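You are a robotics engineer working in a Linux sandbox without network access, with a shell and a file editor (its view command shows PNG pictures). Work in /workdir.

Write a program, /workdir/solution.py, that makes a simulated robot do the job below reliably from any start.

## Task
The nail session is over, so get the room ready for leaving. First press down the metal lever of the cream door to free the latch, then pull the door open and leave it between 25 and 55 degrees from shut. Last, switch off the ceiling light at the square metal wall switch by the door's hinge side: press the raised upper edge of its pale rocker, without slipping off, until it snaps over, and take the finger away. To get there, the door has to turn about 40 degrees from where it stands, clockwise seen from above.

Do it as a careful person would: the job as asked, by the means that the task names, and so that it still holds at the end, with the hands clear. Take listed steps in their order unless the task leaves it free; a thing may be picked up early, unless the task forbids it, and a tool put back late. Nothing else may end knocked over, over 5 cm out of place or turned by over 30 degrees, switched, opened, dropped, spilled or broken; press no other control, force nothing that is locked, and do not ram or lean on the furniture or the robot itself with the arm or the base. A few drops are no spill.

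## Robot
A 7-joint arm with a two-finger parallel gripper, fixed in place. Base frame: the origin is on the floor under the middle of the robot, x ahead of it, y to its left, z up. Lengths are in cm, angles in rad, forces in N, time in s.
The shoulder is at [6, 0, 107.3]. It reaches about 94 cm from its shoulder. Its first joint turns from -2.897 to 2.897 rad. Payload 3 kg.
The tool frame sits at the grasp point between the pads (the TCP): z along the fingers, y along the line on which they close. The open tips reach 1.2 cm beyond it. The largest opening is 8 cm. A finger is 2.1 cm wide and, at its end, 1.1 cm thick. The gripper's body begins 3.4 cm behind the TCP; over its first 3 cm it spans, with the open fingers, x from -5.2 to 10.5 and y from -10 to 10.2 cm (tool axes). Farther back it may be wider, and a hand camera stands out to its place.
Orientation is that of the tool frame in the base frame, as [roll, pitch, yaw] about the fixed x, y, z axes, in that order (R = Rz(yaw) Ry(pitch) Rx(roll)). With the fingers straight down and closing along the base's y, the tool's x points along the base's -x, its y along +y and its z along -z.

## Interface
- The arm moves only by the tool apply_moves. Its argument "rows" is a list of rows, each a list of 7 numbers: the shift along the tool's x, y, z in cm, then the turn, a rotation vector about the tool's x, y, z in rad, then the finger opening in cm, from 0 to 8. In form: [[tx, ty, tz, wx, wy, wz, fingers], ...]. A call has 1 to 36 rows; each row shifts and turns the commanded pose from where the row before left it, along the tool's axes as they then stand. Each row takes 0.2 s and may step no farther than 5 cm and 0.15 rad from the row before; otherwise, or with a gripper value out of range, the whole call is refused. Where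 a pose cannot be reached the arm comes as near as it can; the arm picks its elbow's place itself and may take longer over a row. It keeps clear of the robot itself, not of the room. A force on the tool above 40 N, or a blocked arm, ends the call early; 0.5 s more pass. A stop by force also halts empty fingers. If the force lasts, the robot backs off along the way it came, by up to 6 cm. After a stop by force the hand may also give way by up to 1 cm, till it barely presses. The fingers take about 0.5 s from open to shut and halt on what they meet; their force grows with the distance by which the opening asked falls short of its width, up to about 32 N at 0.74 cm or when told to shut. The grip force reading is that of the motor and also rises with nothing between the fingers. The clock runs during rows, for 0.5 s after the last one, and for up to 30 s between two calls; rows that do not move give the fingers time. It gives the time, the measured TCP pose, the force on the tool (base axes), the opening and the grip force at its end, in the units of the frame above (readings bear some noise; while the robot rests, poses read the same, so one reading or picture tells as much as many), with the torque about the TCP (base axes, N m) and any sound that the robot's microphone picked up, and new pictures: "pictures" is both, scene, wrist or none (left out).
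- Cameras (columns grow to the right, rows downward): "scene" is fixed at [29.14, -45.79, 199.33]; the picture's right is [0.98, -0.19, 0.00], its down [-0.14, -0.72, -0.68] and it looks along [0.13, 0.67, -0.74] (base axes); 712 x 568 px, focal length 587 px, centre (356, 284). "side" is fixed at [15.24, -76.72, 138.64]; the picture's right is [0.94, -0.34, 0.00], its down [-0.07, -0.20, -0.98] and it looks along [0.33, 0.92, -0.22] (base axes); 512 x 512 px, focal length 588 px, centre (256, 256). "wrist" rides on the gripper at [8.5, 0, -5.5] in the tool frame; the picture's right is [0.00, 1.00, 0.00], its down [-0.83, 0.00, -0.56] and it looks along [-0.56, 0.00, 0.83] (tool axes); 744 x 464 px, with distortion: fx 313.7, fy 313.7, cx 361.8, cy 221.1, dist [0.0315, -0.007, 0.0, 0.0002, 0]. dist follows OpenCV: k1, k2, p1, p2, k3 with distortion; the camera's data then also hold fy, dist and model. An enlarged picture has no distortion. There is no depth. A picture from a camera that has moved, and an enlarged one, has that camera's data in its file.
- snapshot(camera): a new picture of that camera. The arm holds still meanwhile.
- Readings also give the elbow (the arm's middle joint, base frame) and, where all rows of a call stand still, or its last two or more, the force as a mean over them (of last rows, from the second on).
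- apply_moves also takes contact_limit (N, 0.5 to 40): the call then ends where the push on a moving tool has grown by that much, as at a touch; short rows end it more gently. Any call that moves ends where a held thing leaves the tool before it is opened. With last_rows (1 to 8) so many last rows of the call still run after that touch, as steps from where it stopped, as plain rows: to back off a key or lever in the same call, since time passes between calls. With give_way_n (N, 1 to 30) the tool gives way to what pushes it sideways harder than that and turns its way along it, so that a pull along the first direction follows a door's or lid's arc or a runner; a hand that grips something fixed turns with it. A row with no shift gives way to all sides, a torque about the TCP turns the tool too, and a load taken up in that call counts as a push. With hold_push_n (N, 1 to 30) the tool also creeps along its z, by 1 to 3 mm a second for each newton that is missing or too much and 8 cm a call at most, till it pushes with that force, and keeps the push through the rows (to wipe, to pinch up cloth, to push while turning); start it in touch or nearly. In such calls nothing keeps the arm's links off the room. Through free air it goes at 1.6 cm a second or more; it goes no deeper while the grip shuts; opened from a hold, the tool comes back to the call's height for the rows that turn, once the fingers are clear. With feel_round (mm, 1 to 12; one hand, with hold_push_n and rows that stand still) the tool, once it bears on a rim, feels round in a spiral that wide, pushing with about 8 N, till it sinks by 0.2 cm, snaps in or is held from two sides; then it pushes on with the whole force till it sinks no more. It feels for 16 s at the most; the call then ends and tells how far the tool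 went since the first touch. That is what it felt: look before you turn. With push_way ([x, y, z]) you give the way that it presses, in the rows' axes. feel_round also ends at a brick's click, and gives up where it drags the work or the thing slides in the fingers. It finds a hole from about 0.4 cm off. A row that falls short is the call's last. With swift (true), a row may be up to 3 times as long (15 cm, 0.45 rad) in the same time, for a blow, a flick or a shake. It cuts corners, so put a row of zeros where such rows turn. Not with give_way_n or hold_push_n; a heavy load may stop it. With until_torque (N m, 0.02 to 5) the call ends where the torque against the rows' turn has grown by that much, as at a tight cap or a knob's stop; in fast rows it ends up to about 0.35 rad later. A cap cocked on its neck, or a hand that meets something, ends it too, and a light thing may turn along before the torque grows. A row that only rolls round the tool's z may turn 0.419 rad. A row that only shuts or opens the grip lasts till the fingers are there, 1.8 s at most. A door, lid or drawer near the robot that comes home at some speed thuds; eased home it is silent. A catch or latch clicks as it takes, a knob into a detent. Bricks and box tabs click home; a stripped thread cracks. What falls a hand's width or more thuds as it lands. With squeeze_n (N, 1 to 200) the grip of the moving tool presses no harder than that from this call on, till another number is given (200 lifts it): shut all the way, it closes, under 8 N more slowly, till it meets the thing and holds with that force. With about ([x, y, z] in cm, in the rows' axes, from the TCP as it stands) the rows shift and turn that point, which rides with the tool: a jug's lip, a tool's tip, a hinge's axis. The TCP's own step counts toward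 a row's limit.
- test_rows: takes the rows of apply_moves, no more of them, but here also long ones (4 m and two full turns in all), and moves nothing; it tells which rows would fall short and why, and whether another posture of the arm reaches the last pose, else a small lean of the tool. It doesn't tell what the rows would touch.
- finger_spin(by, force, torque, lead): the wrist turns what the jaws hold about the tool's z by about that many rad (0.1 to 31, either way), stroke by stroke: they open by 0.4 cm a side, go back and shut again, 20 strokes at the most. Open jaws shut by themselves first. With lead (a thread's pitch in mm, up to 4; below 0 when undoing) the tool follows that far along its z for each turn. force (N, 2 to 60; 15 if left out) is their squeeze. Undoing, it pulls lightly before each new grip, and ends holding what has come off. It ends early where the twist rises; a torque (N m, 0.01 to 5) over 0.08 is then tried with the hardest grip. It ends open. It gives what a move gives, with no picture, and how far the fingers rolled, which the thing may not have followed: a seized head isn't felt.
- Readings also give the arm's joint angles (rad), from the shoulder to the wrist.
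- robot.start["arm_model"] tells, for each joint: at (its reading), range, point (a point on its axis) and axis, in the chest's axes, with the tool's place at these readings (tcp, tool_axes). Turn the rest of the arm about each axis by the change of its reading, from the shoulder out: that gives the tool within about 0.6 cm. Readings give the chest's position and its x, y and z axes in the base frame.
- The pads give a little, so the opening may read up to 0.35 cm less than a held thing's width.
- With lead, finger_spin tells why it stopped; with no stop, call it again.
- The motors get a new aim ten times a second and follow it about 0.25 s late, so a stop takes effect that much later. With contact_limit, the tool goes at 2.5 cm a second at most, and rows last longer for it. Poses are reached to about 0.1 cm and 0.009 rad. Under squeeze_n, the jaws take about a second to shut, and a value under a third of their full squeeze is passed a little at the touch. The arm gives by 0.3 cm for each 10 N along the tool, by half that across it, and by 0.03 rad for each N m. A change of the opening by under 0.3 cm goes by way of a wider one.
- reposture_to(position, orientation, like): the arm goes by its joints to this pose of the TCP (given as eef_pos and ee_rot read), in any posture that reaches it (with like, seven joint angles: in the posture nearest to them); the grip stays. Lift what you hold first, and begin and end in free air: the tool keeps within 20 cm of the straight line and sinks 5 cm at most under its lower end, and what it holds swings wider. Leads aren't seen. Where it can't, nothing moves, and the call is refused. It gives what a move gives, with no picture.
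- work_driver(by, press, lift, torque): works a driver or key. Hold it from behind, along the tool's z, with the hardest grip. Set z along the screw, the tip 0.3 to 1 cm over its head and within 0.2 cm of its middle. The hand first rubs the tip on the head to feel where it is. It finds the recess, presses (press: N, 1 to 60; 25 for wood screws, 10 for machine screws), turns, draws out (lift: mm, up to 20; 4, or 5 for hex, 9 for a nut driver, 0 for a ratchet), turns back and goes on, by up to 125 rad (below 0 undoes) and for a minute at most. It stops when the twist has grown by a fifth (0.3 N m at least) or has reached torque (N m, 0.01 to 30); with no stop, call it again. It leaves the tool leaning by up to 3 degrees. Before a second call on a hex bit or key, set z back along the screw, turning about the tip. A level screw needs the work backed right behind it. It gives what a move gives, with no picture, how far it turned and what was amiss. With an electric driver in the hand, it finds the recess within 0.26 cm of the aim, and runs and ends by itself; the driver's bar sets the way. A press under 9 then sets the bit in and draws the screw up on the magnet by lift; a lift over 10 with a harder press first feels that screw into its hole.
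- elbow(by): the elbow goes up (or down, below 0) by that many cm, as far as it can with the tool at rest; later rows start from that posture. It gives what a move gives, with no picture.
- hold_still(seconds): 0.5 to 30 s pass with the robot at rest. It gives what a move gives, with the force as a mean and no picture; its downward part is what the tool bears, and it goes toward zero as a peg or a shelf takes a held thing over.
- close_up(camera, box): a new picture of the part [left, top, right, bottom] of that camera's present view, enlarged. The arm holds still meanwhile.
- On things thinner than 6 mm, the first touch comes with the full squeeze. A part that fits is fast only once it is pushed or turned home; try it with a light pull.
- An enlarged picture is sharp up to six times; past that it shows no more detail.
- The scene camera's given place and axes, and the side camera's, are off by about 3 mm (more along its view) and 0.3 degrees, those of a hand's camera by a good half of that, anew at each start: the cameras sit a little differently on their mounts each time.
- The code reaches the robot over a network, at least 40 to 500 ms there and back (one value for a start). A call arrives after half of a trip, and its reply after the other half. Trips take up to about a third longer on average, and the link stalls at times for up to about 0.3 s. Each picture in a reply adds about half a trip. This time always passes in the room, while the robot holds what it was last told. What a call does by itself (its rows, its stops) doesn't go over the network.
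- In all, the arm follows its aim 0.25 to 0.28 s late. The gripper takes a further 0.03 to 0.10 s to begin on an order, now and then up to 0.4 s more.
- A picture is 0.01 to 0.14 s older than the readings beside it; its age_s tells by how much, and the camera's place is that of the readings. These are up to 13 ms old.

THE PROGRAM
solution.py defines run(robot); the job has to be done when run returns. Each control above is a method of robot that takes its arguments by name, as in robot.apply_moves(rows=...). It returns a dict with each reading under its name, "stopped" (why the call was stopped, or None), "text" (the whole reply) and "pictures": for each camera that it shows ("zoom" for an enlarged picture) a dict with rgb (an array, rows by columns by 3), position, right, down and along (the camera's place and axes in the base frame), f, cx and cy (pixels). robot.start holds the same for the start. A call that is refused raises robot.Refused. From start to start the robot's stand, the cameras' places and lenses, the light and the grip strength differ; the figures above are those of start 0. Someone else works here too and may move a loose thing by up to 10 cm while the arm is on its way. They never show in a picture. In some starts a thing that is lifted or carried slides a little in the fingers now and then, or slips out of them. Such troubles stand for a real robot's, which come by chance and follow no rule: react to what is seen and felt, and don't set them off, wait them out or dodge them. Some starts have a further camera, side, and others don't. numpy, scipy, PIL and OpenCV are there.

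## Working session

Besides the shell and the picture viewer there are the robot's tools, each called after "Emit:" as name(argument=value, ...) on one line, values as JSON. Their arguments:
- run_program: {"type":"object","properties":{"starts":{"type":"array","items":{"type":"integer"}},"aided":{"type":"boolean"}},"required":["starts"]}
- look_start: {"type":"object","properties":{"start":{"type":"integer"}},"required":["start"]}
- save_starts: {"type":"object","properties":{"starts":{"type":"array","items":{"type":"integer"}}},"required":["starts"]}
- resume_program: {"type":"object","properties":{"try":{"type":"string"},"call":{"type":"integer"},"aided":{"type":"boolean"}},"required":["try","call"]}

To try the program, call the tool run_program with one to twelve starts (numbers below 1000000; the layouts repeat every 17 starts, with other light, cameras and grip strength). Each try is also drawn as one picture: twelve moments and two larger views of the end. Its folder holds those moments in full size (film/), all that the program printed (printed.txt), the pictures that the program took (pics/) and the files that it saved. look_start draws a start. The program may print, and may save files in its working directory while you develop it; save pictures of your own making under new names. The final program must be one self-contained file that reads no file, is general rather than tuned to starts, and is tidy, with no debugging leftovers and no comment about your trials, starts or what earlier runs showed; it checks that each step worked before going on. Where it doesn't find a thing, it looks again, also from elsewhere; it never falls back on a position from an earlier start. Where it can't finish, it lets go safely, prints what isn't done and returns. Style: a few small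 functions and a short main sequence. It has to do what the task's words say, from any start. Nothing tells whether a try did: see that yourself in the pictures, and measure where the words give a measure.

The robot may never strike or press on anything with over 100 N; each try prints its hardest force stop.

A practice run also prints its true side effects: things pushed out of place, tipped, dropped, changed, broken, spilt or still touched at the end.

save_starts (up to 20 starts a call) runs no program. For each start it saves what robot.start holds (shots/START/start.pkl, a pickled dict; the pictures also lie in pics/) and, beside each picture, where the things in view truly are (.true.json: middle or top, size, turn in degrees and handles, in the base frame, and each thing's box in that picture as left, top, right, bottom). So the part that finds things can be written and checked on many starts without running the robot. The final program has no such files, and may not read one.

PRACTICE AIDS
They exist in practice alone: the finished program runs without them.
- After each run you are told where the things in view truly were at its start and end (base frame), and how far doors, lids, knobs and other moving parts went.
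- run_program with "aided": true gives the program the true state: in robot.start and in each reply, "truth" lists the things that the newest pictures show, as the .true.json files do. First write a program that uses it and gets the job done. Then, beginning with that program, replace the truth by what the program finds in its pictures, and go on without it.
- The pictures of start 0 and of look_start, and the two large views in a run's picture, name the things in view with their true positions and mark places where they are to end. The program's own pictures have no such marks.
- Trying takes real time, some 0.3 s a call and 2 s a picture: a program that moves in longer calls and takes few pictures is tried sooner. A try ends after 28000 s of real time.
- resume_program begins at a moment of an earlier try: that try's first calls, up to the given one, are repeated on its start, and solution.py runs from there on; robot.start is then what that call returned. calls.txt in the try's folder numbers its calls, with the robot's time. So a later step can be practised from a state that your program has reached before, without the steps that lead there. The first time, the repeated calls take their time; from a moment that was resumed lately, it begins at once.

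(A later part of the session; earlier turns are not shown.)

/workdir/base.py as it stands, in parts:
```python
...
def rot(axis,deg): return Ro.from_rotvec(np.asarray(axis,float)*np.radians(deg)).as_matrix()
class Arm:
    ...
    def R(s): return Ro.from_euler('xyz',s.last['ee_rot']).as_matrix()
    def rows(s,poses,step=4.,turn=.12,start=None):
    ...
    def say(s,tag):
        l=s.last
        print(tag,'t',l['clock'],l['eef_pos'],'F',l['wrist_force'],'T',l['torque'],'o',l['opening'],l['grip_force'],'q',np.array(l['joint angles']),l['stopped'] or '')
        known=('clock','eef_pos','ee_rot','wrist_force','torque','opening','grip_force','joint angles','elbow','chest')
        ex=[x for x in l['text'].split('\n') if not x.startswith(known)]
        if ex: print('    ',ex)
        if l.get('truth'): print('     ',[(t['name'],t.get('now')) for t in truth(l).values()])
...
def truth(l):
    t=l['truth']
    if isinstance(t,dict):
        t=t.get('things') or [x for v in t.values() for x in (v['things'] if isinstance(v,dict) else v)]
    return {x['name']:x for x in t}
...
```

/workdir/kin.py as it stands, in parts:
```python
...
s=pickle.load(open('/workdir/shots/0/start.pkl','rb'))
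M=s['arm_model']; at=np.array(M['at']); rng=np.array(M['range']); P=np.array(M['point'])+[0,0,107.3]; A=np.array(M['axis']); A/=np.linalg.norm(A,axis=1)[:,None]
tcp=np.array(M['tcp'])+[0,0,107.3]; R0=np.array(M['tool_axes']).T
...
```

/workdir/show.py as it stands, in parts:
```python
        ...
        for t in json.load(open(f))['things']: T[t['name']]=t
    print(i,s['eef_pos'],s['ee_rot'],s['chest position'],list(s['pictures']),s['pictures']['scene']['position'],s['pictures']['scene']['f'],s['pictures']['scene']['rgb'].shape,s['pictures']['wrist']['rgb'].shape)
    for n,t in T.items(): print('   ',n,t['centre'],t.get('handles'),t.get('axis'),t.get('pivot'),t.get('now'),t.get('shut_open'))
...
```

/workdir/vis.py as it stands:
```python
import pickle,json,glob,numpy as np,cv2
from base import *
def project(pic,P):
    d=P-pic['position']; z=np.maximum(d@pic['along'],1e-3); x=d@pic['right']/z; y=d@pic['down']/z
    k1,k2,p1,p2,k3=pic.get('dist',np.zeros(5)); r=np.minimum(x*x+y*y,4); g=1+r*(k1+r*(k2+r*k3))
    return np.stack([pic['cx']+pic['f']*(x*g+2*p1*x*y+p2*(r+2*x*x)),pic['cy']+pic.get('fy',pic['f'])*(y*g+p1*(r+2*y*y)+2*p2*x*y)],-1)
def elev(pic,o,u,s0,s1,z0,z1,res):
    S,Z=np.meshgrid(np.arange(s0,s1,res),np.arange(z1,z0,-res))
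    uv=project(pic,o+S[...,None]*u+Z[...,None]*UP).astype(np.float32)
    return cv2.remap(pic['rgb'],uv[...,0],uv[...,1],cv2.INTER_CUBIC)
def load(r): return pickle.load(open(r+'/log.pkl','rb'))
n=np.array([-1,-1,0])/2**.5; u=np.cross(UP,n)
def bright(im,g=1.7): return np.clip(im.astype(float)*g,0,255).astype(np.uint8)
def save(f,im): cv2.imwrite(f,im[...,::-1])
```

View /workdir/pics/e.png

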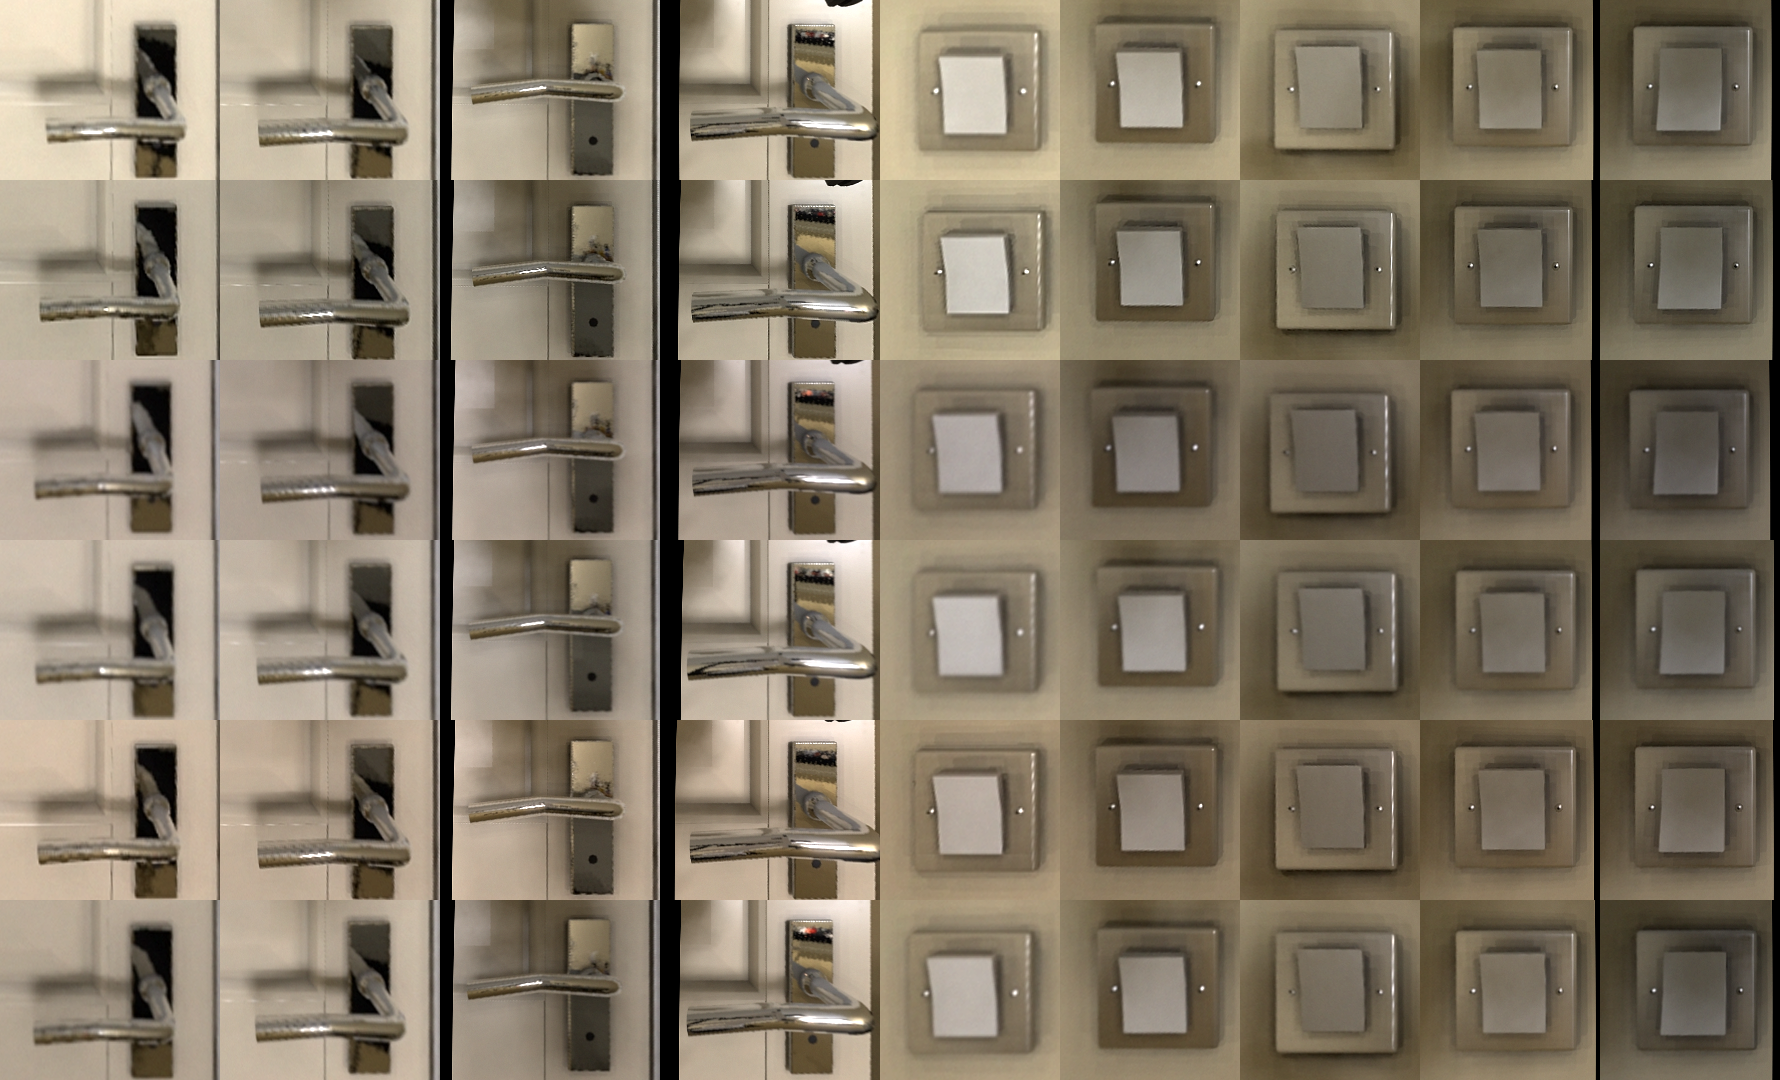

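```bash
cd /workdir; cat > per.py <<'E'
import cv2
import numpy as np
from scipy.spatial.transform import Rotation
UP = np.array([0.0, 0.0, 1.0])
def turn(axis, degrees):
    return Rotation.from_rotvec(np.multiply(axis, np.radians(degrees))).as_matrix()
def unit(v):
    return v / np.linalg.norm(v, axis=-1, keepdims=True)
def grid(*axes):
    return np.stack(np.meshgrid(*axes, indexing="ij"), -1).reshape(-1, len(axes))

class View:
    """A wrist picture, undistorted, with the part that shows the fingers cut off."""

    def __init__(self, reply):
        pic = reply["pictures"]["wrist"]
        lens = np.array([[pic["f"], 0, pic["cx"]], [0, pic.get("fy", pic["f"]), pic["cy"]], [0, 0, 1]])
        self.place = np.array(pic["position"], float)
        self.matrix = lens @ np.array([pic["right"], pic["down"], pic["along"]])
        rgb = cv2.undistort(pic["rgb"], lens, np.array(pic.get("dist", np.zeros(5)), float))
        tool = Rotation.from_euler("xyz", reply["ee_rot"]).as_matrix()
        fingertip = self.pixels(reply["eef_pos"] + tool @ [1.2, 0, 1.3])
        self.colour = cv2.GaussianBlur(np.log(rgb[:int(fingertip[1])] + np.float32(8)), (0, 0), 0.8)
        gy, gx = np.gradient(self.colour, axis=(0, 1))
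        self.tensor = np.dstack([(g * h).mean(2) for g, h in ((gx, gx), (gx, gy), (gy, gy))])

    def pixels(self, points):
        p = (points - self.place) @ self.matrix.T
        return p[..., :2] / np.maximum(p[..., 2:], 1e-3)

    def sample(self, image, pixels):
        """Values at an (n, m, 2) array of pixels; NaN outside the picture."""
        parts = np.array_split(pixels.astype(np.float32), len(pixels) // 30000 + 1)
        return np.concatenate([cv2.remap(image, part, None, cv2.INTER_LINEAR, borderValue=(np.nan,) * 3) for part in parts])

    def edge(self, a, b, count=12):
        """How clearly (0 to 1) the picture shows each of the segments from a[i] to b[i]."""
        a, b = self.pixels(a), self.pixels(b)
        xx, xy, yy = np.moveaxis(self.sample(self.tensor, np.linspace(a, b, count, axis=1)), -1, 0)
        dx, dy = unit(b - a + 1e-9).T[..., None].astype(np.float32)
        across = dy * dy * xx - 2 * dx * dy * xy + dx * dx * yy
        along = xx + yy - across
        strength = np.maximum(np.sqrt(np.abs(across)) - np.sqrt(np.abs(along)), 0)
        return np.nan_to_num(strength / (strength + 0.05)).mean(1)

def box(half_width, bottom, top, depth, lean=0.0):
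    corners = np.array([[-half_width, bottom], [half_width, bottom], [half_width, top], [-half_width, top]])
    corners = np.c_[corners, depth + corners[:, 1] * np.tan(np.radians(lean))]
    return [(corners[i], corners[i - 1], 0.0) for i in range(4)]

def match(views, model, origins, axes):
    """Mean log edge score of a model (segments with a radius) placed at each origin."""
    scores = []
    for view in views:
        for a, b, radius in model:
            a, b = origins + axes @ a, origins + axes @ b
            side = radius * unit(np.cross(b - a, a - view.place)) if radius else 0
            scores.append(np.log(view.edge(a + side, b + side) + 0.03))
    return np.exp(np.mean(scores, 0))
E
cat > calib.py <<'E'
from vis import *
from per import *
from scipy.optimize import minimize
ax=np.c_[u,UP,n]
D=[]
for r in sorted(glob.glob('runs/005_*')):
    L=load(r); T=truth(L[0][1]); W=lambda tag:[View(l) for t,l in L if t==tag]
    D.append((np.array(T['door lever']['pivot']),np.array(T['light switch rocker']['pivot']),W('look'),W('sw'),W('off'),W('survey')))
def opt(f,x0,st=.15):
    x=np.array(x0,float)
    for k in range(3):
        r=minimize(lambda x:-f(x),x,method='Nelder-Mead',options=dict(initial_simplex=np.vstack([x,x+st*np.eye(len(x))]),xatol=.005,fatol=1e-4)); x=r.x
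    return x,round(-r.fun,2)
for piv,sw,look,sv,off,sur in D:
    print('plate',*opt(lambda x:match(look,box(x[1],x[2],x[3],x[4]),(piv+u*x[0])[None],ax)[0],[0,2.1,-9.2,6.,.3]),end=' ')
    def bar(x):
        a=np.array([-11.7,x[0],x[1]]);b=np.array([-6.5,x[2],x[3]]); return [(a,b,x[4]),(a,b,-x[4])]
    def bar2(x):
        a=np.array([-5,x[0],x[1]]);b=np.array([-1,x[2],x[3]]); return [(a,b,x[4]),(a,b,-x[4])]
    x,s=opt(lambda x:match(look,bar(x),piv[None],ax)[0],[0,5.8,.3,5.8,.8]); print('bar',x,s,end=' ')
    print('in',*opt(lambda x:match(look,bar2(x),piv[None],ax)[0],[.3,5.8,0,5.8,.8]),end=' ')
    S=np.arange(-14,-10,.05); sc=[match(look,[(np.array([s,x[0]-.5,x[1]+.3]),np.array([s,x[0]+.5,x[1]+.3]),0)],piv[None],ax)[0] for s in S]; print('tip',round(S[np.argmax(sc)],2))
for piv,sw,look,sv,off,sur in D:
    print('plate',*opt(lambda x:match(sv,box(x[1],x[2],x[3],x[4]),(sw+u*x[0])[None],ax)[0],[0,4.2,-4.2,4.2,-.5]),end=' ')
    print('rocker',*opt(lambda x:match(sv,box(x[1],x[2],x[3],x[4],x[5]*20),(sw+u*x[0])[None],ax)[0],[0,2.2,-2.7,2.7,.3,.35]))
E
python3 calib.py
```

```text
Traceback (most recent call last):
  File "/workdir/calib.py", line 8, in <module>
    D.append((np.array(T['door lever']['pivot']),np.array(T['light switch rocker']['pivot']),W('look'),W('sw'),W('off'),W('survey')))
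                                                                                             ~^^^^^^^^
  File "/workdir/calib.py", line 7, in <lambda>
    L=load(r); T=truth(L[0][1]); W=lambda tag:[View(l) for t,l in L if t==tag]
                                               ~~~~^^^
  File "/workdir/per.py", line 21, in __init__
    tool = Rotation.from_euler("xyz", reply["ee_rot"]).as_matrix()
                                      ~~~~~^^^^^^^^^^
KeyError: 'ee_rot'
```

```bash
cd /workdir; python3 - <<'E'
import pickle,glob,numpy as np
from scipy.spatial.transform import Rotation as Ro
np.set_printoptions(precision=2,suppress=True)
S=set()
for f in sorted(glob.glob('shots/*/start.pkl')):
    s=pickle.load(open(f,'rb')); p=s['pictures']['wrist']; R=Ro.from_euler('xyz',s['ee_rot']).as_matrix()
    S.add((str(np.round(R.T@(p['position']-s['eef_pos']))+0),str(np.round(R.T@p['along'],1)+0),p['f'],p['cx'],p['cy'],p['rgb'].shape))
print(len(S)); [print(x) for x in list(S)[:8]]
from vis import *
print([ (k,v) for k,v in load('runs/005_start1')[1][1].items() if k not in('pictures','truth')])
E
python3 - <<'E'
import re
s=open('/workdir/per.py').read()
s=s.replace('''    def __init__(self, reply):
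        pic = reply["pictures"]["wrist"]
''','''    def __init__(self, pic):
''').replace('''        tool = Rotation.from_euler("xyz", reply["ee_rot"]).as_matrix()
        fingertip = self.pixels(reply["eef_pos"] + tool @ [1.2, 0, 1.3])
        self.colour = cv2.GaussianBlur(np.log(rgb[:int(fingertip[1])] + np.float32(8)), (0, 0), 0.8)
''','''        rgb = rgb[:int(lens[1, 2] + 0.24 * lens[1, 1])]
        self.colour = cv2.GaussianBlur(np.log(rgb + np.float32(8)), (0, 0), 0.8)
''')
open('/workdir/per.py','w').write(s)
E
sed -i "s/View(l)/View(l['pictures']['wrist'])/" calib.py; python3 calib.py
```

```text
3
('[ 8.  0. -5.]', '[-0.6  0.   0.8]', 313.7, 361.8, 221.1, (464, 744, 3))
('[ 9.  0. -5.]', '[-0.6  0.   0.8]', 313.7, 361.8, 221.1, (464, 744, 3))
('[ 9.  0. -6.]', '[-0.6  0.   0.8]', 313.7, 361.8, 221.1, (464, 744, 3))
[('stopped', None), ('text', 'taken'), ('taken', '')]
plate [ 0.06  2.02 -9.28  6.12  0.38] 0.52 bar [0.03 6.   0.04 5.81 0.73] 0.52 in [0.41 6.2  0.02 5.8  0.77] 0.54 tip -11.75
plate [-0.03  2.06 -9.26  5.85  0.66] 0.57 bar [-0.23  5.59  0.36  5.96  0.62] 0.49 in [ 0.19  6.16 -0.01  6.19  0.37] 0.77 tip -11.55
plate [-0.02  2.04 -8.85  5.73  0.51] 0.6 bar [-0.41  5.67  0.26  5.78  0.64] 0.62 in [0.34 5.9  0.14 5.89 0.32] 0.74 tip -11.45
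plate [-0.36  1.96 -8.59  5.89  0.91] 0.59 bar [-0.17  6.1   0.48  5.87  0.61] 0.63 in [0.34 5.72 0.09 5.69 0.51] 0.74 tip -11.7
plate [ 0.09  2.05 -9.2   5.89  0.41] 0.57 bar [-0.36  5.91  0.51  6.16  0.44] 0.6 in [0.3  5.83 0.08 6.13 0.62] 0.78 tip -11.7
plate [-0.45  2.02 -8.63  5.97  0.7 ] 0.6 bar [-0.13  5.86  0.52  5.88  0.64] 0.66 in [0.5  5.77 0.31 5.98 0.64] 0.75 tip -11.85
plate [ 0.04  4.25 -4.17  4.41 -0.59] 0.56 rocker [ 0.05  2.16 -2.61  2.88  0.23  0.23] 0.66
plate [-0.03  4.18 -4.14  4.43 -0.79] 0.58 rocker [ 0.08  2.17 -2.56  2.9   0.04  0.26] 0.66
plate [-0.25  4.21 -4.4   4.18 -0.65] 0.53 rocker [-0.09  2.16 -2.78  2.67  0.41  0.22] 0.61
plate [ 0.29  4.24 -4.2   4.22 -0.51] 0.53 rocker [ 0.35  2.14 -2.72  2.71  0.48  0.21] 0.61
plate [ 0.09  4.1  -4.18  4.42 -0.36] 0.55 rocker [ 0.21  2.19 -2.82  2.93  0.29  0.43] 0.62
plate [ 0.23  4.19 -4.43  4.18 -0.43] 0.55 rocker [ 0.17  2.38 -2.84  2.65  0.54  0.26] 0.56
```

```bash
cd /workdir; cat >> per.py <<'E'

def rod(a, b, radius):
    return [(np.array(a), np.array(b), radius), (np.array(a), np.array(b), -radius)]
BACKPLATE = box(2.05, -9.15, 5.95, 0.5)
LEVER = BACKPLATE + rod([-11.6, -0.15, 5.85], [-6.2, 0.35, 5.85], 0.78) + rod([-5.4, 0.35, 5.85], [-0.8, 0.05, 5.85], 0.78)
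def switch_model(lean):
    return box(4.22, -4.27, 4.27, -0.55) + box(2.17, -2.72, 2.78, 0.33, lean)

def locate(views, model, guess, axes, reach):
    """The origin within reach of guess at which the model fits best, and its score."""
    best = guess
    for reach, step in ((reach, 0.2), (0.3, 0.05)):
        span = np.arange(-reach, reach + step / 2, step)
        origins = best + grid(span, span, span) @ axes.T
        scores = match(views, model, origins, axes)
        best = origins[scores.argmax()]
    return best, scores.max()

def scan(view, model, foot, axes, along, heights):
    origins = foot + grid(np.arange(*along, 0.25), np.arange(*heights, 0.25), [0.0]) @ axes.T
    pixels = view.pixels(origins)
    origins = origins[np.all((pixels > 0) & (pixels < view.colour.shape[1::-1]), axis=1)]
    scores = match([view], model, origins, axes)
    return origins, scores

def find_wall(view):
    step = 1.0
    span = np.arange(-130, 130, step)
    floor = grid(span, span, [0.0]) + view.place * [1, 1, 0]
    outward = unit(floor - view.place * [1, 1, 0] + 1e-6)
    near, far = (view.sample(view.colour, view.pixels(floor + k * outward)[:, None])[:, 0] for k in (-1.5, 1.5))
    rise = far - near
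    foot = floor[(rise[:, 2] > 0.45) & (rise[:, 2] - rise[:, 0] > 0.12)]
    return foot
E
cat > ev1.py <<'E'
from vis import *
from per import *
import time
ax=np.c_[u,UP,n]; rs=np.random.RandomState(0)
for r in sorted(glob.glob('runs/005_*')):
    L=load(r); T=truth(L[0][1]); W=lambda tag:[View(l['pictures']['wrist']) for t,l in L if t==tag]
    piv,sw=np.array(T['door lever']['pivot']),np.array(T['light switch rocker']['pivot'])
    t=time.time()
    p,s=locate(W('look'),LEVER,piv+rs.uniform(-1,1,3),ax,2); print(r[5:],'lever',(p-piv)@ax,round(s,2),end=' ')
    p,s=locate(W('sw'),switch_model(6),sw+rs.uniform(-1,1,3),ax,2); print('sw',(p-sw)@ax,round(s,2),end=' ')
    print([round(float(match(W(k),switch_model(l)[4:],p[None],ax)[0]),2) for k in('sw','off') for l in (6,-6)],round(time.time()-t,1))
    foot=piv*[1,1,0]+n*.6
    for v in W('survey'):
        for name,m,tr,h in (('plate',LEVER,piv,0),('switch',switch_model(6),sw,1.6)):
            o,s=scan(v,m,foot+n*h,ax,(-140,40),(80,140)); k=s.argmax(); far=np.linalg.norm(o-tr,axis=1)>3
            print('    ',name,(o[k]-tr)@ax,round(s[k],2),round(s[far].max(),2),end='')
    print(round(time.time()-t,1))
E
python3 ev1.py
python3 - <<'E'
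from vis import *
from per import *
out=[]
for i in [0,2,4,7,8,12,21,23,25,26,29,31]:
    s=pickle.load(open(f'shots/{i}/start.pkl','rb')); v=View(s['pictures']['wrist']); f=find_wall(v)
    im=bright(np.exp(v.colour)-8).copy()
    for x,y in v.pixels(f): im[int(y),int(x)]=255,0,0
    out.append(cv2.resize(im,None,fx=.8,fy=.8))
save('pics/e.png',np.vstack([np.hstack(out[k:k+3]) for k in range(0,12,3)]))
E
```

```text
005_start1 lever [ 0.16 -0.34 -0.32] 0.58 sw [0.07 0.14 0.04] 0.6 [0.65, 0.5, 0.43, 0.62] 1.3
     plate [-93.5  22.    0.6] 0.13 0.13     switch [ 0.54 -0.05  0.57] 0.56 0.2     plate [-0.    0.25  0.6 ] 0.56 0.29     switch [ 97.29 -17.05   0.57] 0.27 0.275.2
005_start13 lever [ 0.16 -0.52 -0.37] 0.59 sw [ 0.07  0.16 -0.2 ] 0.61 [0.65, 0.47, 0.46, 0.67] 1.1
     plate [-59.   -11.25   0.6 ] 0.13 0.13     switch [ 0.79 -0.05  0.57] 0.5 0.19     plate [0.25 0.5  0.6 ] 0.53 0.26     switch [101.04 -15.55   0.57] 0.25 0.254.7
005_start29 lever [ 0.19 -0.21 -0.4 ] 0.56 sw [-0.16 -0.08 -0.04] 0.55 [0.6, 0.45, 0.35, 0.62] 0.9
     plate [-59.25 -11.25   0.6 ] 0.13 0.13     switch [ 0.29 -0.05  0.57] 0.49 0.18     plate [-0.25  0.5   0.6 ] 0.52 0.26     switch [ 97.04 -21.3    0.57] 0.25 0.255.3
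005_start3 lever [-0.23  0.01  0.03] 0.54 sw [ 0.33 -0.04  0.13] 0.56 [0.6, 0.48, 0.46, 0.62] 1.0
     plate [-70.5 -11.    0.6] 0.12 0.12     switch [ 0.36 -0.3   0.5 ] 0.49 0.18     plate [-0.    0.25  0.6 ] 0.52 0.28     switch [ 97.36 -21.55   0.5 ] 0.26 0.265.0
005_start5 lever [-0.09 -0.11  0.09] 0.58 sw [0.3  0.13 0.24] 0.61 [0.65, 0.47, 0.39, 0.66] 0.8
     plate [-59.  -11.    0.6] 0.14 0.14     switch [ 0.54 -0.05  0.57] 0.53 0.18     plate [0.25 0.25 0.6 ] 0.55 0.28     switch [ 95.29 -17.55   0.57] 0.26 0.266.5
005_start8 lever [-0.22  0.06 -0.15] 0.57 sw [ 0.33 -0.11  0.18] 0.58 [0.62, 0.46, 0.44, 0.64] 1.5
     plate [-59.25 -11.25   0.6 ] 0.14 0.14     switch [ 0.04 -0.3   0.57] 0.5 0.17     plate [-0.25  0.25  0.6 ] 0.55 0.27     switch [ 95.04 -17.3    0.57] 0.25 0.258.3
```

View /workdir/pics/e.png

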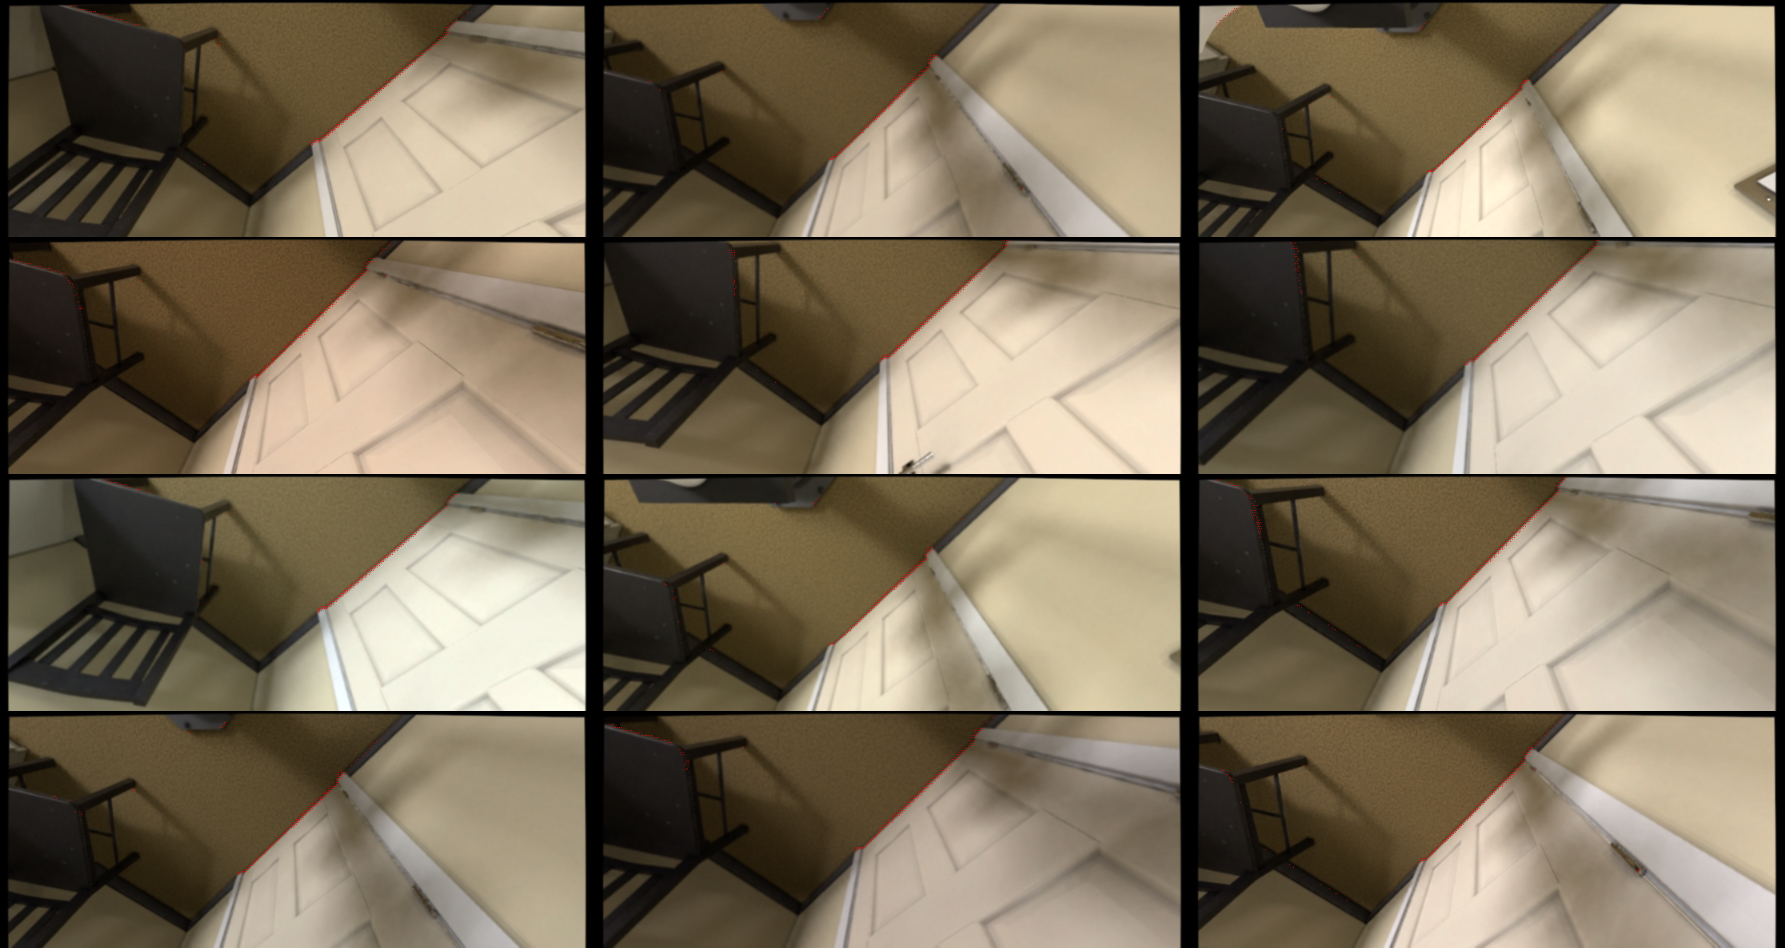

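```bash
cd /workdir; cat > final.py <<'E'
"""Open the door by its lever, then switch off the light beside its hinges.

Everything is found with the wrist camera. Lengths are in cm, angles in degrees, forces in N.
The axes of a wall or door are: to the right as seen from the room, up, and out into the room.
"""
from dataclasses import dataclass

import cv2
import numpy as np
from scipy.spatial.transform import Rotation

UP = np.array([0.0, 0.0, 1.0])
DOOR_GOAL = 38.0            # a wider swing leaves the folded arm no room to back off
DOOR_GOOD = (30.0, 50.0)
LATCH_CLEAR = 5.0           # door angle at which the latch has passed the frame
LEVER_PRESS = 37.0
SEEN = 0.38                 # least edge score at which a shape counts as found


class Trouble(Exception):
    """A step could not be done."""


# ---------------------------------------------------------------- geometry

def rotation(axis, degrees):
    return Rotation.from_rotvec(np.multiply(axis, np.radians(degrees))).as_matrix()


def unit(v):
    return v / np.linalg.norm(v, axis=-1, keepdims=True)


def grid(*spans):
    return np.stack(np.meshgrid(*spans, indexing="ij"), -1).reshape(-1, len(spans))


def steps(total, step):
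    """Evenly spaced values up to total, at most step apart."""
    return np.linspace(0, total, int(np.ceil(abs(total) / step)) + 1)[1:]


def bearing(v):
    return np.degrees(np.arctan2(v[1], v[0]))


def facing(axes, camera_side, dip, yaw=0.0):
    """Tool orientation with the fingers toward a wall, turned left by yaw and down by dip."""
    x, z = axes @ camera_side, -axes[:, 2]
    return rotation(axes[:, 0], -dip) @ rotation(UP, yaw) @ np.c_[x, np.cross(z, x), z]


def rectangle(half_width, bottom, top, depth, lean=0.0):
    corners = np.array([[-half_width, bottom], [half_width, bottom], [half_width, top], [-half_width, top]])
    corners = np.c_[corners, depth + corners[:, 1] * np.tan(np.radians(lean))]
    return [(corners[i - 1], corners[i], 0.0) for i in range(4)]


def rod(a, b, radius):
    return [(np.array(a), np.array(b), side * radius) for side in (1, -1)]


# Shapes are lists of edges (from, to, radius), in wall axes about the part's pivot.
LEVER = (rectangle(2.05, -9.25, 5.85, 0.4)
         + rod([-11.6, -0.25, 5.75], [-6.2, 0.25, 5.75], 0.78)
         + rod([-5.4, 0.25, 5.75], [-0.8, -0.05, 5.75], 0.78))
SWITCH_ON, SWITCH_OFF = (rectangle(4.22, -4.27, 4.27, -0.55) + rectangle(2.17, -2.72, 2.78, 0.33, lean)
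                         for lean in (6, -6))
LEVER_GRIP = np.array([-8.5, 0.1, 5.6])
LEVER_DROOP = 3.5           # slope of the bar's outer half
HINGE_STANDOFF = 0.35       # from the door's face to the hinge pin
SWITCH_STANDOFF = 1.6       # from the door's face to the rocker's pivot


@dataclass
class Wall:
    axes: np.ndarray
    left: np.ndarray        # the ends of the doorway, on the floor
    right: np.ndarray


@dataclass
class Door:
    hinge: np.ndarray
    shut_axes: np.ndarray
    pivot: np.ndarray       # of the lever, where it is now
    angle: float = 0.0

    @property
    def axes(self):
        return rotation(UP, -self.angle) @ self.shut_axes

    def swung(self, degrees):
        pivot = self.hinge + rotation(UP, -degrees) @ (self.pivot - self.hinge)
        return Door(self.hinge, self.shut_axes, pivot, self.angle + degrees)

    def swing_between(self, before, after):
        """How far the door has opened, given one of its points before and after."""
        return (bearing(before - self.hinge) - bearing(after - self.hinge) + 180) % 360 - 180

    def grip_pose(self, offset=(0, 0, 0)):
        """Fingers above and below the bar, slanted so that the wrist can follow the whole swing."""
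        axes = self.axes
        tool = rotation(axes[:, 2], LEVER_DROOP) @ facing(axes, [-1, 0, 0], dip=28, yaw=8)
        return self.pivot + axes @ (LEVER_GRIP + offset), tool


# ---------------------------------------------------------------- seeing

class View:
    """A wrist picture, undistorted and without the rows that show the fingers."""

    def __init__(self, pic):
        lens = np.array([[pic["f"], 0, pic["cx"]], [0, pic.get("fy", pic["f"]), pic["cy"]], [0, 0, 1]])
        self.place = np.array(pic["position"], float)
        self.matrix = lens @ np.array([pic["right"], pic["down"], pic["along"]])
        rgb = cv2.undistort(pic["rgb"], lens, np.array(pic.get("dist", np.zeros(5)), float))
        rgb = rgb[:int(lens[1, 2] + 0.24 * lens[1, 1])]
        self.log_colour = cv2.GaussianBlur(np.log(rgb + np.float32(8)), (0, 0), 0.8)
        gy, gx = np.gradient(self.log_colour, axis=(0, 1))
        self.gradients = np.dstack([(g * h).mean(2) for g, h in ((gx, gx), (gx, gy), (gy, gy))])

    def pixels(self, points):
        p = (points - self.place) @ self.matrix.T
        return p[..., :2] / np.maximum(p[..., 2:], 1e-3)

    def shows(self, points):
        pixels = self.pixels(points)
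        return np.all((pixels > 10) & (pixels < np.subtract(self.log_colour.shape[1::-1], 2)), axis=-1)

    @staticmethod
    def sample(image, pixels):
        parts = np.array_split(pixels.astype(np.float32), len(pixels) // 30000 + 1)
        return np.concatenate([cv2.remap(image, part, None, cv2.INTER_LINEAR) for part in parts])

    def colour(self, points):
        return self.sample(self.log_colour, self.pixels(points)[:, None])[:, 0]

    def edge(self, a, b, count=12):
        """How clearly, from 0 to 1, an edge runs from each point of a to that of b."""
        a, b = self.pixels(a), self.pixels(b)
        xx, xy, yy = np.moveaxis(self.sample(self.gradients, np.linspace(a, b, count, axis=1)), -1, 0)
        dx, dy = unit(b - a + 1e-9).T[..., None].astype(np.float32)
        across = dy * dy * xx - 2 * dx * dy * xy + dx * dx * yy
        strength = np.maximum(np.sqrt(np.abs(across)) - np.sqrt(np.abs(xx + yy - across)), 0)
        return (strength / (strength + 0.05)).mean(1)


def best_match(views, shape, places, axes):
    """The place at which the views show the shape best, and its edge score."""
    total = 0
    for view in views:
        for a, b, radius in shape:
            a, b = places + axes @ a, places + axes @ b
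            outline = radius * unit(np.cross(b - a, a - view.place)) if radius else 0
            total = total + np.log(view.edge(a + outline, b + outline) + 0.03)
    return places[total.argmax()], np.exp(total.max() / (len(views) * len(shape)))


def locate(views, shape, place, axes):
    """Fit the shape in three dimensions near a rough place."""
    for span in (np.linspace(-2.4, 2.4, 25), np.linspace(-0.3, 0.3, 13)):
        place, score = best_match(views, shape, place + grid(span, span, span) @ axes.T, axes)
    return place, score


def spot_on_wall(view, shape, foot, axes, along):
    """Rough place of the shape on the wall above foot, within the span along it, or None."""
    places = foot + grid(np.arange(*along, 0.25), np.arange(75, 150, 0.25), [0.0]) @ axes.T
    places = places[view.shows(places)]
    if len(places) == 0:
        return None
    place, _ = best_match([view], shape, places, axes)
    near = np.linspace(-0.6, 0.6, 9)
    place, score = best_match([view], shape, place + grid(near, near, 3 * near) @ axes.T, axes)
    return place if score > SEEN else None


def spot_doorway(view):
    """The longest line on which the brown floor meets pale paint, or None."""
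    below = view.place * [1, 1, 0]
    offsets = grid(np.arange(-129.5, 130), np.arange(-129.5, 130), [0.0])
    near, far = (below + offsets + k * unit(offsets) for k in (-1.5, 1.5))
    rise = view.colour(far) - view.colour(near)
    points = offsets[view.shows(near) & view.shows(far) & (rise[:, 2] > 0.45) & (rise[:, 2] - rise[:, 0] > 0.12)]
    normals = np.array([rotation(UP, yaw)[:, 0] for yaw in range(360)])
    votes = np.array([np.histogram(points @ normal, np.arange(10, 131))[0] for normal in normals])
    votes = votes[:, :-2] + votes[:, 1:-1] + votes[:, 2:]
    yaw, distance = np.unravel_index(votes.argmax(), votes.shape)
    if votes.max() < 120:
        return None
    inward, middle = normals[yaw], distance + 11.5
    along = np.cross(inward, UP)
    run = np.sort(points[np.abs(points @ inward - middle) < 2.5] @ along)
    run = max(np.split(run, np.flatnonzero(np.diff(run) > 8) + 1), key=len)
    shifts = middle + grid(np.arange(-2.5, 2.5, 0.05), np.arange(-2.5, 2.5, 0.05))
    a, b = (below + s * along + shifts[:, k, None] * inward for k, s in enumerate((run[0] + 9, run[-1] - 9)))
    best = view.edge(a, b, count=60).argmax()
    along = unit(b[best] - a[best])
    return Wall(np.c_[along, UP, np.cross(along, UP)], a[best] - 9 * along, b[best] + 9 * along)


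def spot_hinge_gap(view, wall):
    """The floor point under the line where the white frame meets the cream leaf, or None."""
    along, heights = np.arange(-25, 25, 0.2), np.arange(95, 120, 1.0)
    points = wall.left + grid(along, heights, [0.0]) @ wall.axes.T
    colour = view.colour(points).reshape(len(along), -1, 3)
    whiteness = np.median(colour[..., 2] - colour[..., 0], axis=1)
    fall = np.convolve(whiteness, np.repeat([-1, 0, 1], [13, 3, 13]) / 13, "same")
    fall *= cv2.erode(view.shows(points).reshape(len(along), -1).all(1).astype(np.uint8),
                      np.ones((29, 1)), borderValue=0).ravel()
    on_leaf = along > -3
    best = (fall * on_leaf).argmax()
    return wall.left + along[best] * wall.axes[:, 0] if fall[best] > 0.06 else None


# ---------------------------------------------------------------- moving

class Arm:
    """The robot's controls in base-frame poses, with its latest readings."""

    def __init__(self, robot):
        self.robot, self.reply, self.fingers = robot, robot.start, 8.0
        self.shoulder = np.add(robot.start["chest position"], robot.start["arm_model"]["point"][0])

    @property
    def pose(self):
        return np.array(self.reply["eef_pos"]), Rotation.from_euler("xyz", self.reply["ee_rot"]).as_matrix()

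    @property
    def holds_bar(self):
        return 1.0 < self.reply["opening"] < 2.4

    def send(self, rows, **options):
        """Run the rows; False if they were stopped or fell short."""
        for first in range(0, len(rows), 36):
            self.reply = self.robot.apply_moves(rows=rows[first:first + 36], **options)
            if self.reply["stopped"] or "out of reach" in self.reply["text"]:
                return False
        return True

    def follow(self, poses, step=3.5, **options):
        (place, tool), rows = self.pose, []
        for next_place, next_tool in poses:
            shift, turn = next_place - place, Rotation.from_matrix(tool.T @ next_tool).as_rotvec()
            count = int(max(np.linalg.norm(shift) / step, np.linalg.norm(turn) / 0.12)) + 1
            for _ in range(count):
                rows.append((np.r_[tool.T @ shift, turn] / count).tolist() + [self.fingers])
                tool = tool @ Rotation.from_rotvec(turn / count).as_matrix()
            place = next_place
        return self.send(rows, **options)

    def move(self, place, tool, **options):
        return self.follow([(place, tool)], **options)

    def shift(self, by, **options):
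        place, tool = self.pose
        return self.move(place + by, tool, **options)

    def arc(self, centre, axis, angles, **options):
        place, tool = self.pose
        turns = [rotation(axis, angle) for angle in angles]
        return self.follow([(centre + turn @ (place - centre), turn @ tool) for turn in turns], **options)

    def reposture(self, place, tool, wrist):
        """Go by the joints, with the elbow up and so clear of the mast behind the shoulder."""
        like = [np.radians(bearing(place - self.shoulder)), 0.2, 0.0, 2.0, *wrist]
        try:
            self.reply = self.robot.reposture_to(
                position=place.tolist(), orientation=Rotation.from_matrix(tool).as_euler("xyz").tolist(),
                like=[float(angle) for angle in like])
        except self.robot.Refused:
            return False
        return not self.reply["stopped"]

    def grip(self, opening):
        self.fingers = opening
        self.send([[0, 0, 0, 0, 0, 0, opening]] * 3)

    def push_along(self, direction):
        """The steady force on the tool along a direction."""
        self.reply = self.robot.hold_still(seconds=0.5)
        return np.dot(self.reply["wrist_force"], direction)

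    def back_off(self):
        """Loosen the fingers, draw them straight back, then open them wide."""
        self.grip(min(self.reply["opening"] + 3.0, 8.0))
        self.shift(-5 * self.pose[1][:, 2], step=1.5)
        self.grip(8.0)

    def look(self):
        return View(self.robot.snapshot(camera="wrist")["pictures"]["wrist"])


def wall_views(arm, wall, foot, shifts):
    """Views of the wall above foot, one for each shift of the hand, taken as they are needed."""
    for shift in shifts:
        place = foot + wall.axes @ np.add([0, 132, 32], shift)
        if arm.reposture(place, facing(wall.axes, [0, -1, 0], dip=50), wrist=(0, 1, 0)):
            yield arm.look()


def views_from(arm, poses):
    return [arm.look() for pose in poses if arm.move(*pose, contact_limit=None) or True]


def first_found(results, what):
    for result in results:
        if result is not None:
            return result
    raise Trouble(f"{what} was not found")
E
cat > ev2.py <<'E'
from vis import *
import final as F,time
ax=np.c_[u,UP,n]
E=[]
for f in sorted(glob.glob('shots/*/start.pkl')):
    s=pickle.load(open(f,'rb')); T={t['name']:t for t in json.load(open(f.replace('start.pkl','pics/000_wrist.true.json')))['things']}
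    piv=np.array(T['door lever']['pivot'])
    w=F.spot_doorway(F.View(s['pictures']['wrist']))
    if w is None: print(f,None); continue
    E.append([F.bearing(w.axes[:,0])+45,*((w.left-piv)@ax)[[0,2]],*((w.right-piv)@ax)[[0,2]]])
E=np.array(E); print(len(E),E.mean(0),E.std(0),E.min(0),E.max(0))
for r in sorted(glob.glob('runs/005_*')):
    L=load(r); T=truth(L[0][1]); W=lambda tag:[F.View(l['pictures']['wrist']) for t,l in L if t==tag]
    piv,sw,H=(np.array(T[k]['pivot']) for k in('door lever','light switch rocker','door'))
    w=F.spot_doorway(W('start')[0]); g=F.spot_hinge_gap(W('survey')[0],w); t=time.time()
    lv=F.spot_on_wall(W('survey')[1],F.LEVER,w.right,w.axes,(-45,5)); s_=F.spot_on_wall(W('survey')[0],F.SWITCH_ON,w.left+n*1.6,w.axes,(-60,0))
    print(r[5:],'gap',((g-H)@ax)[[0,2]],(lv-piv)@ax,(s_-sw)@ax,round(time.time()-t,1),end=' ')
    p,s=F.locate(W('look'),F.LEVER,lv,w.axes); print((p-piv)@ax,round(s,2),end=' ')
    Tb=truth([l for t,l in L if t=='back'][0]); pb=np.array(Tb['door lever']['pivot']); ab=rot(UP,-Tb['door']['now'])@w.axes
    for vs in (W('back')[1:],):
        p,s=F.locate(vs,F.LEVER,pb+.77,ab); print('back',(p-pb)@ab,round(s,2),[round(float(F.locate(vs,F.LEVER,pb+ab[:,2]*d,ab)[1]),2) for d in(-4,4)])
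E
python3 ev2.py
```

```text
37 [  0.01 -81.84   0.11  11.47   0.07] [0.33 8.03 0.52 0.66 0.42] [ -0.83 -99.67  -0.6   10.06  -0.7 ] [  0.91 -67.71   1.51  12.59   1.46]
005_start1 gap [-0.18  0.8 ] [ 0.35 -0.05  0.15] [ 0.27 -0.25  0.06] 1.1 [ 0.14 -0.25 -0.3 ] 0.57 back [ 0.44 -0.43 -0.46] 0.51 [0.4, 0.29]
005_start13 gap [ 0.49 -0.1 ] [0.33 0.55 0.85] [ 0.23 -0.45 -0.6 ] 1.2 [ 0.2 -0.4 -0.1] 0.58 back [ 0.52 -0.58 -0.55] 0.57 [0.46, 0.3]
005_start29 gap [-0.01 -0.07] [ 0.32 -0.35 -0.66] [-0.08 -0.2  -0.17] 1.0 [ 0.17 -0.1  -0.31] 0.56 back [ 0.33 -0.23 -0.51] 0.58 [0.46, 0.29]
005_start3 gap [ 0.33 -0.03] [ 0.44 -0.6  -0.43] [ 0.34 -0.15  0.63] 1.1 [-0.21  0.1   0.12] 0.54 back [ 0.37 -0.28 -0.35] 0.56 [0.39, 0.3]
005_start5 gap [0.33 0.26] [ 0.72 -0.6  -0.39] [ 0.11 -0.2   0.17] 1.0 [-0.08  0.    0.21] 0.58 back [ 0.33 -0.23 -0.11] 0.53 [0.37, 0.28]
005_start8 gap [-0.18 -0.04] [ 0.26 -0.55 -0.29] [-0.1  -0.3   0.35] 1.2 [-0.24  0.15 -0.09] 0.57 back [ 0.04 -0.03 -0.36] 0.55 [0.39, 0.3]
```

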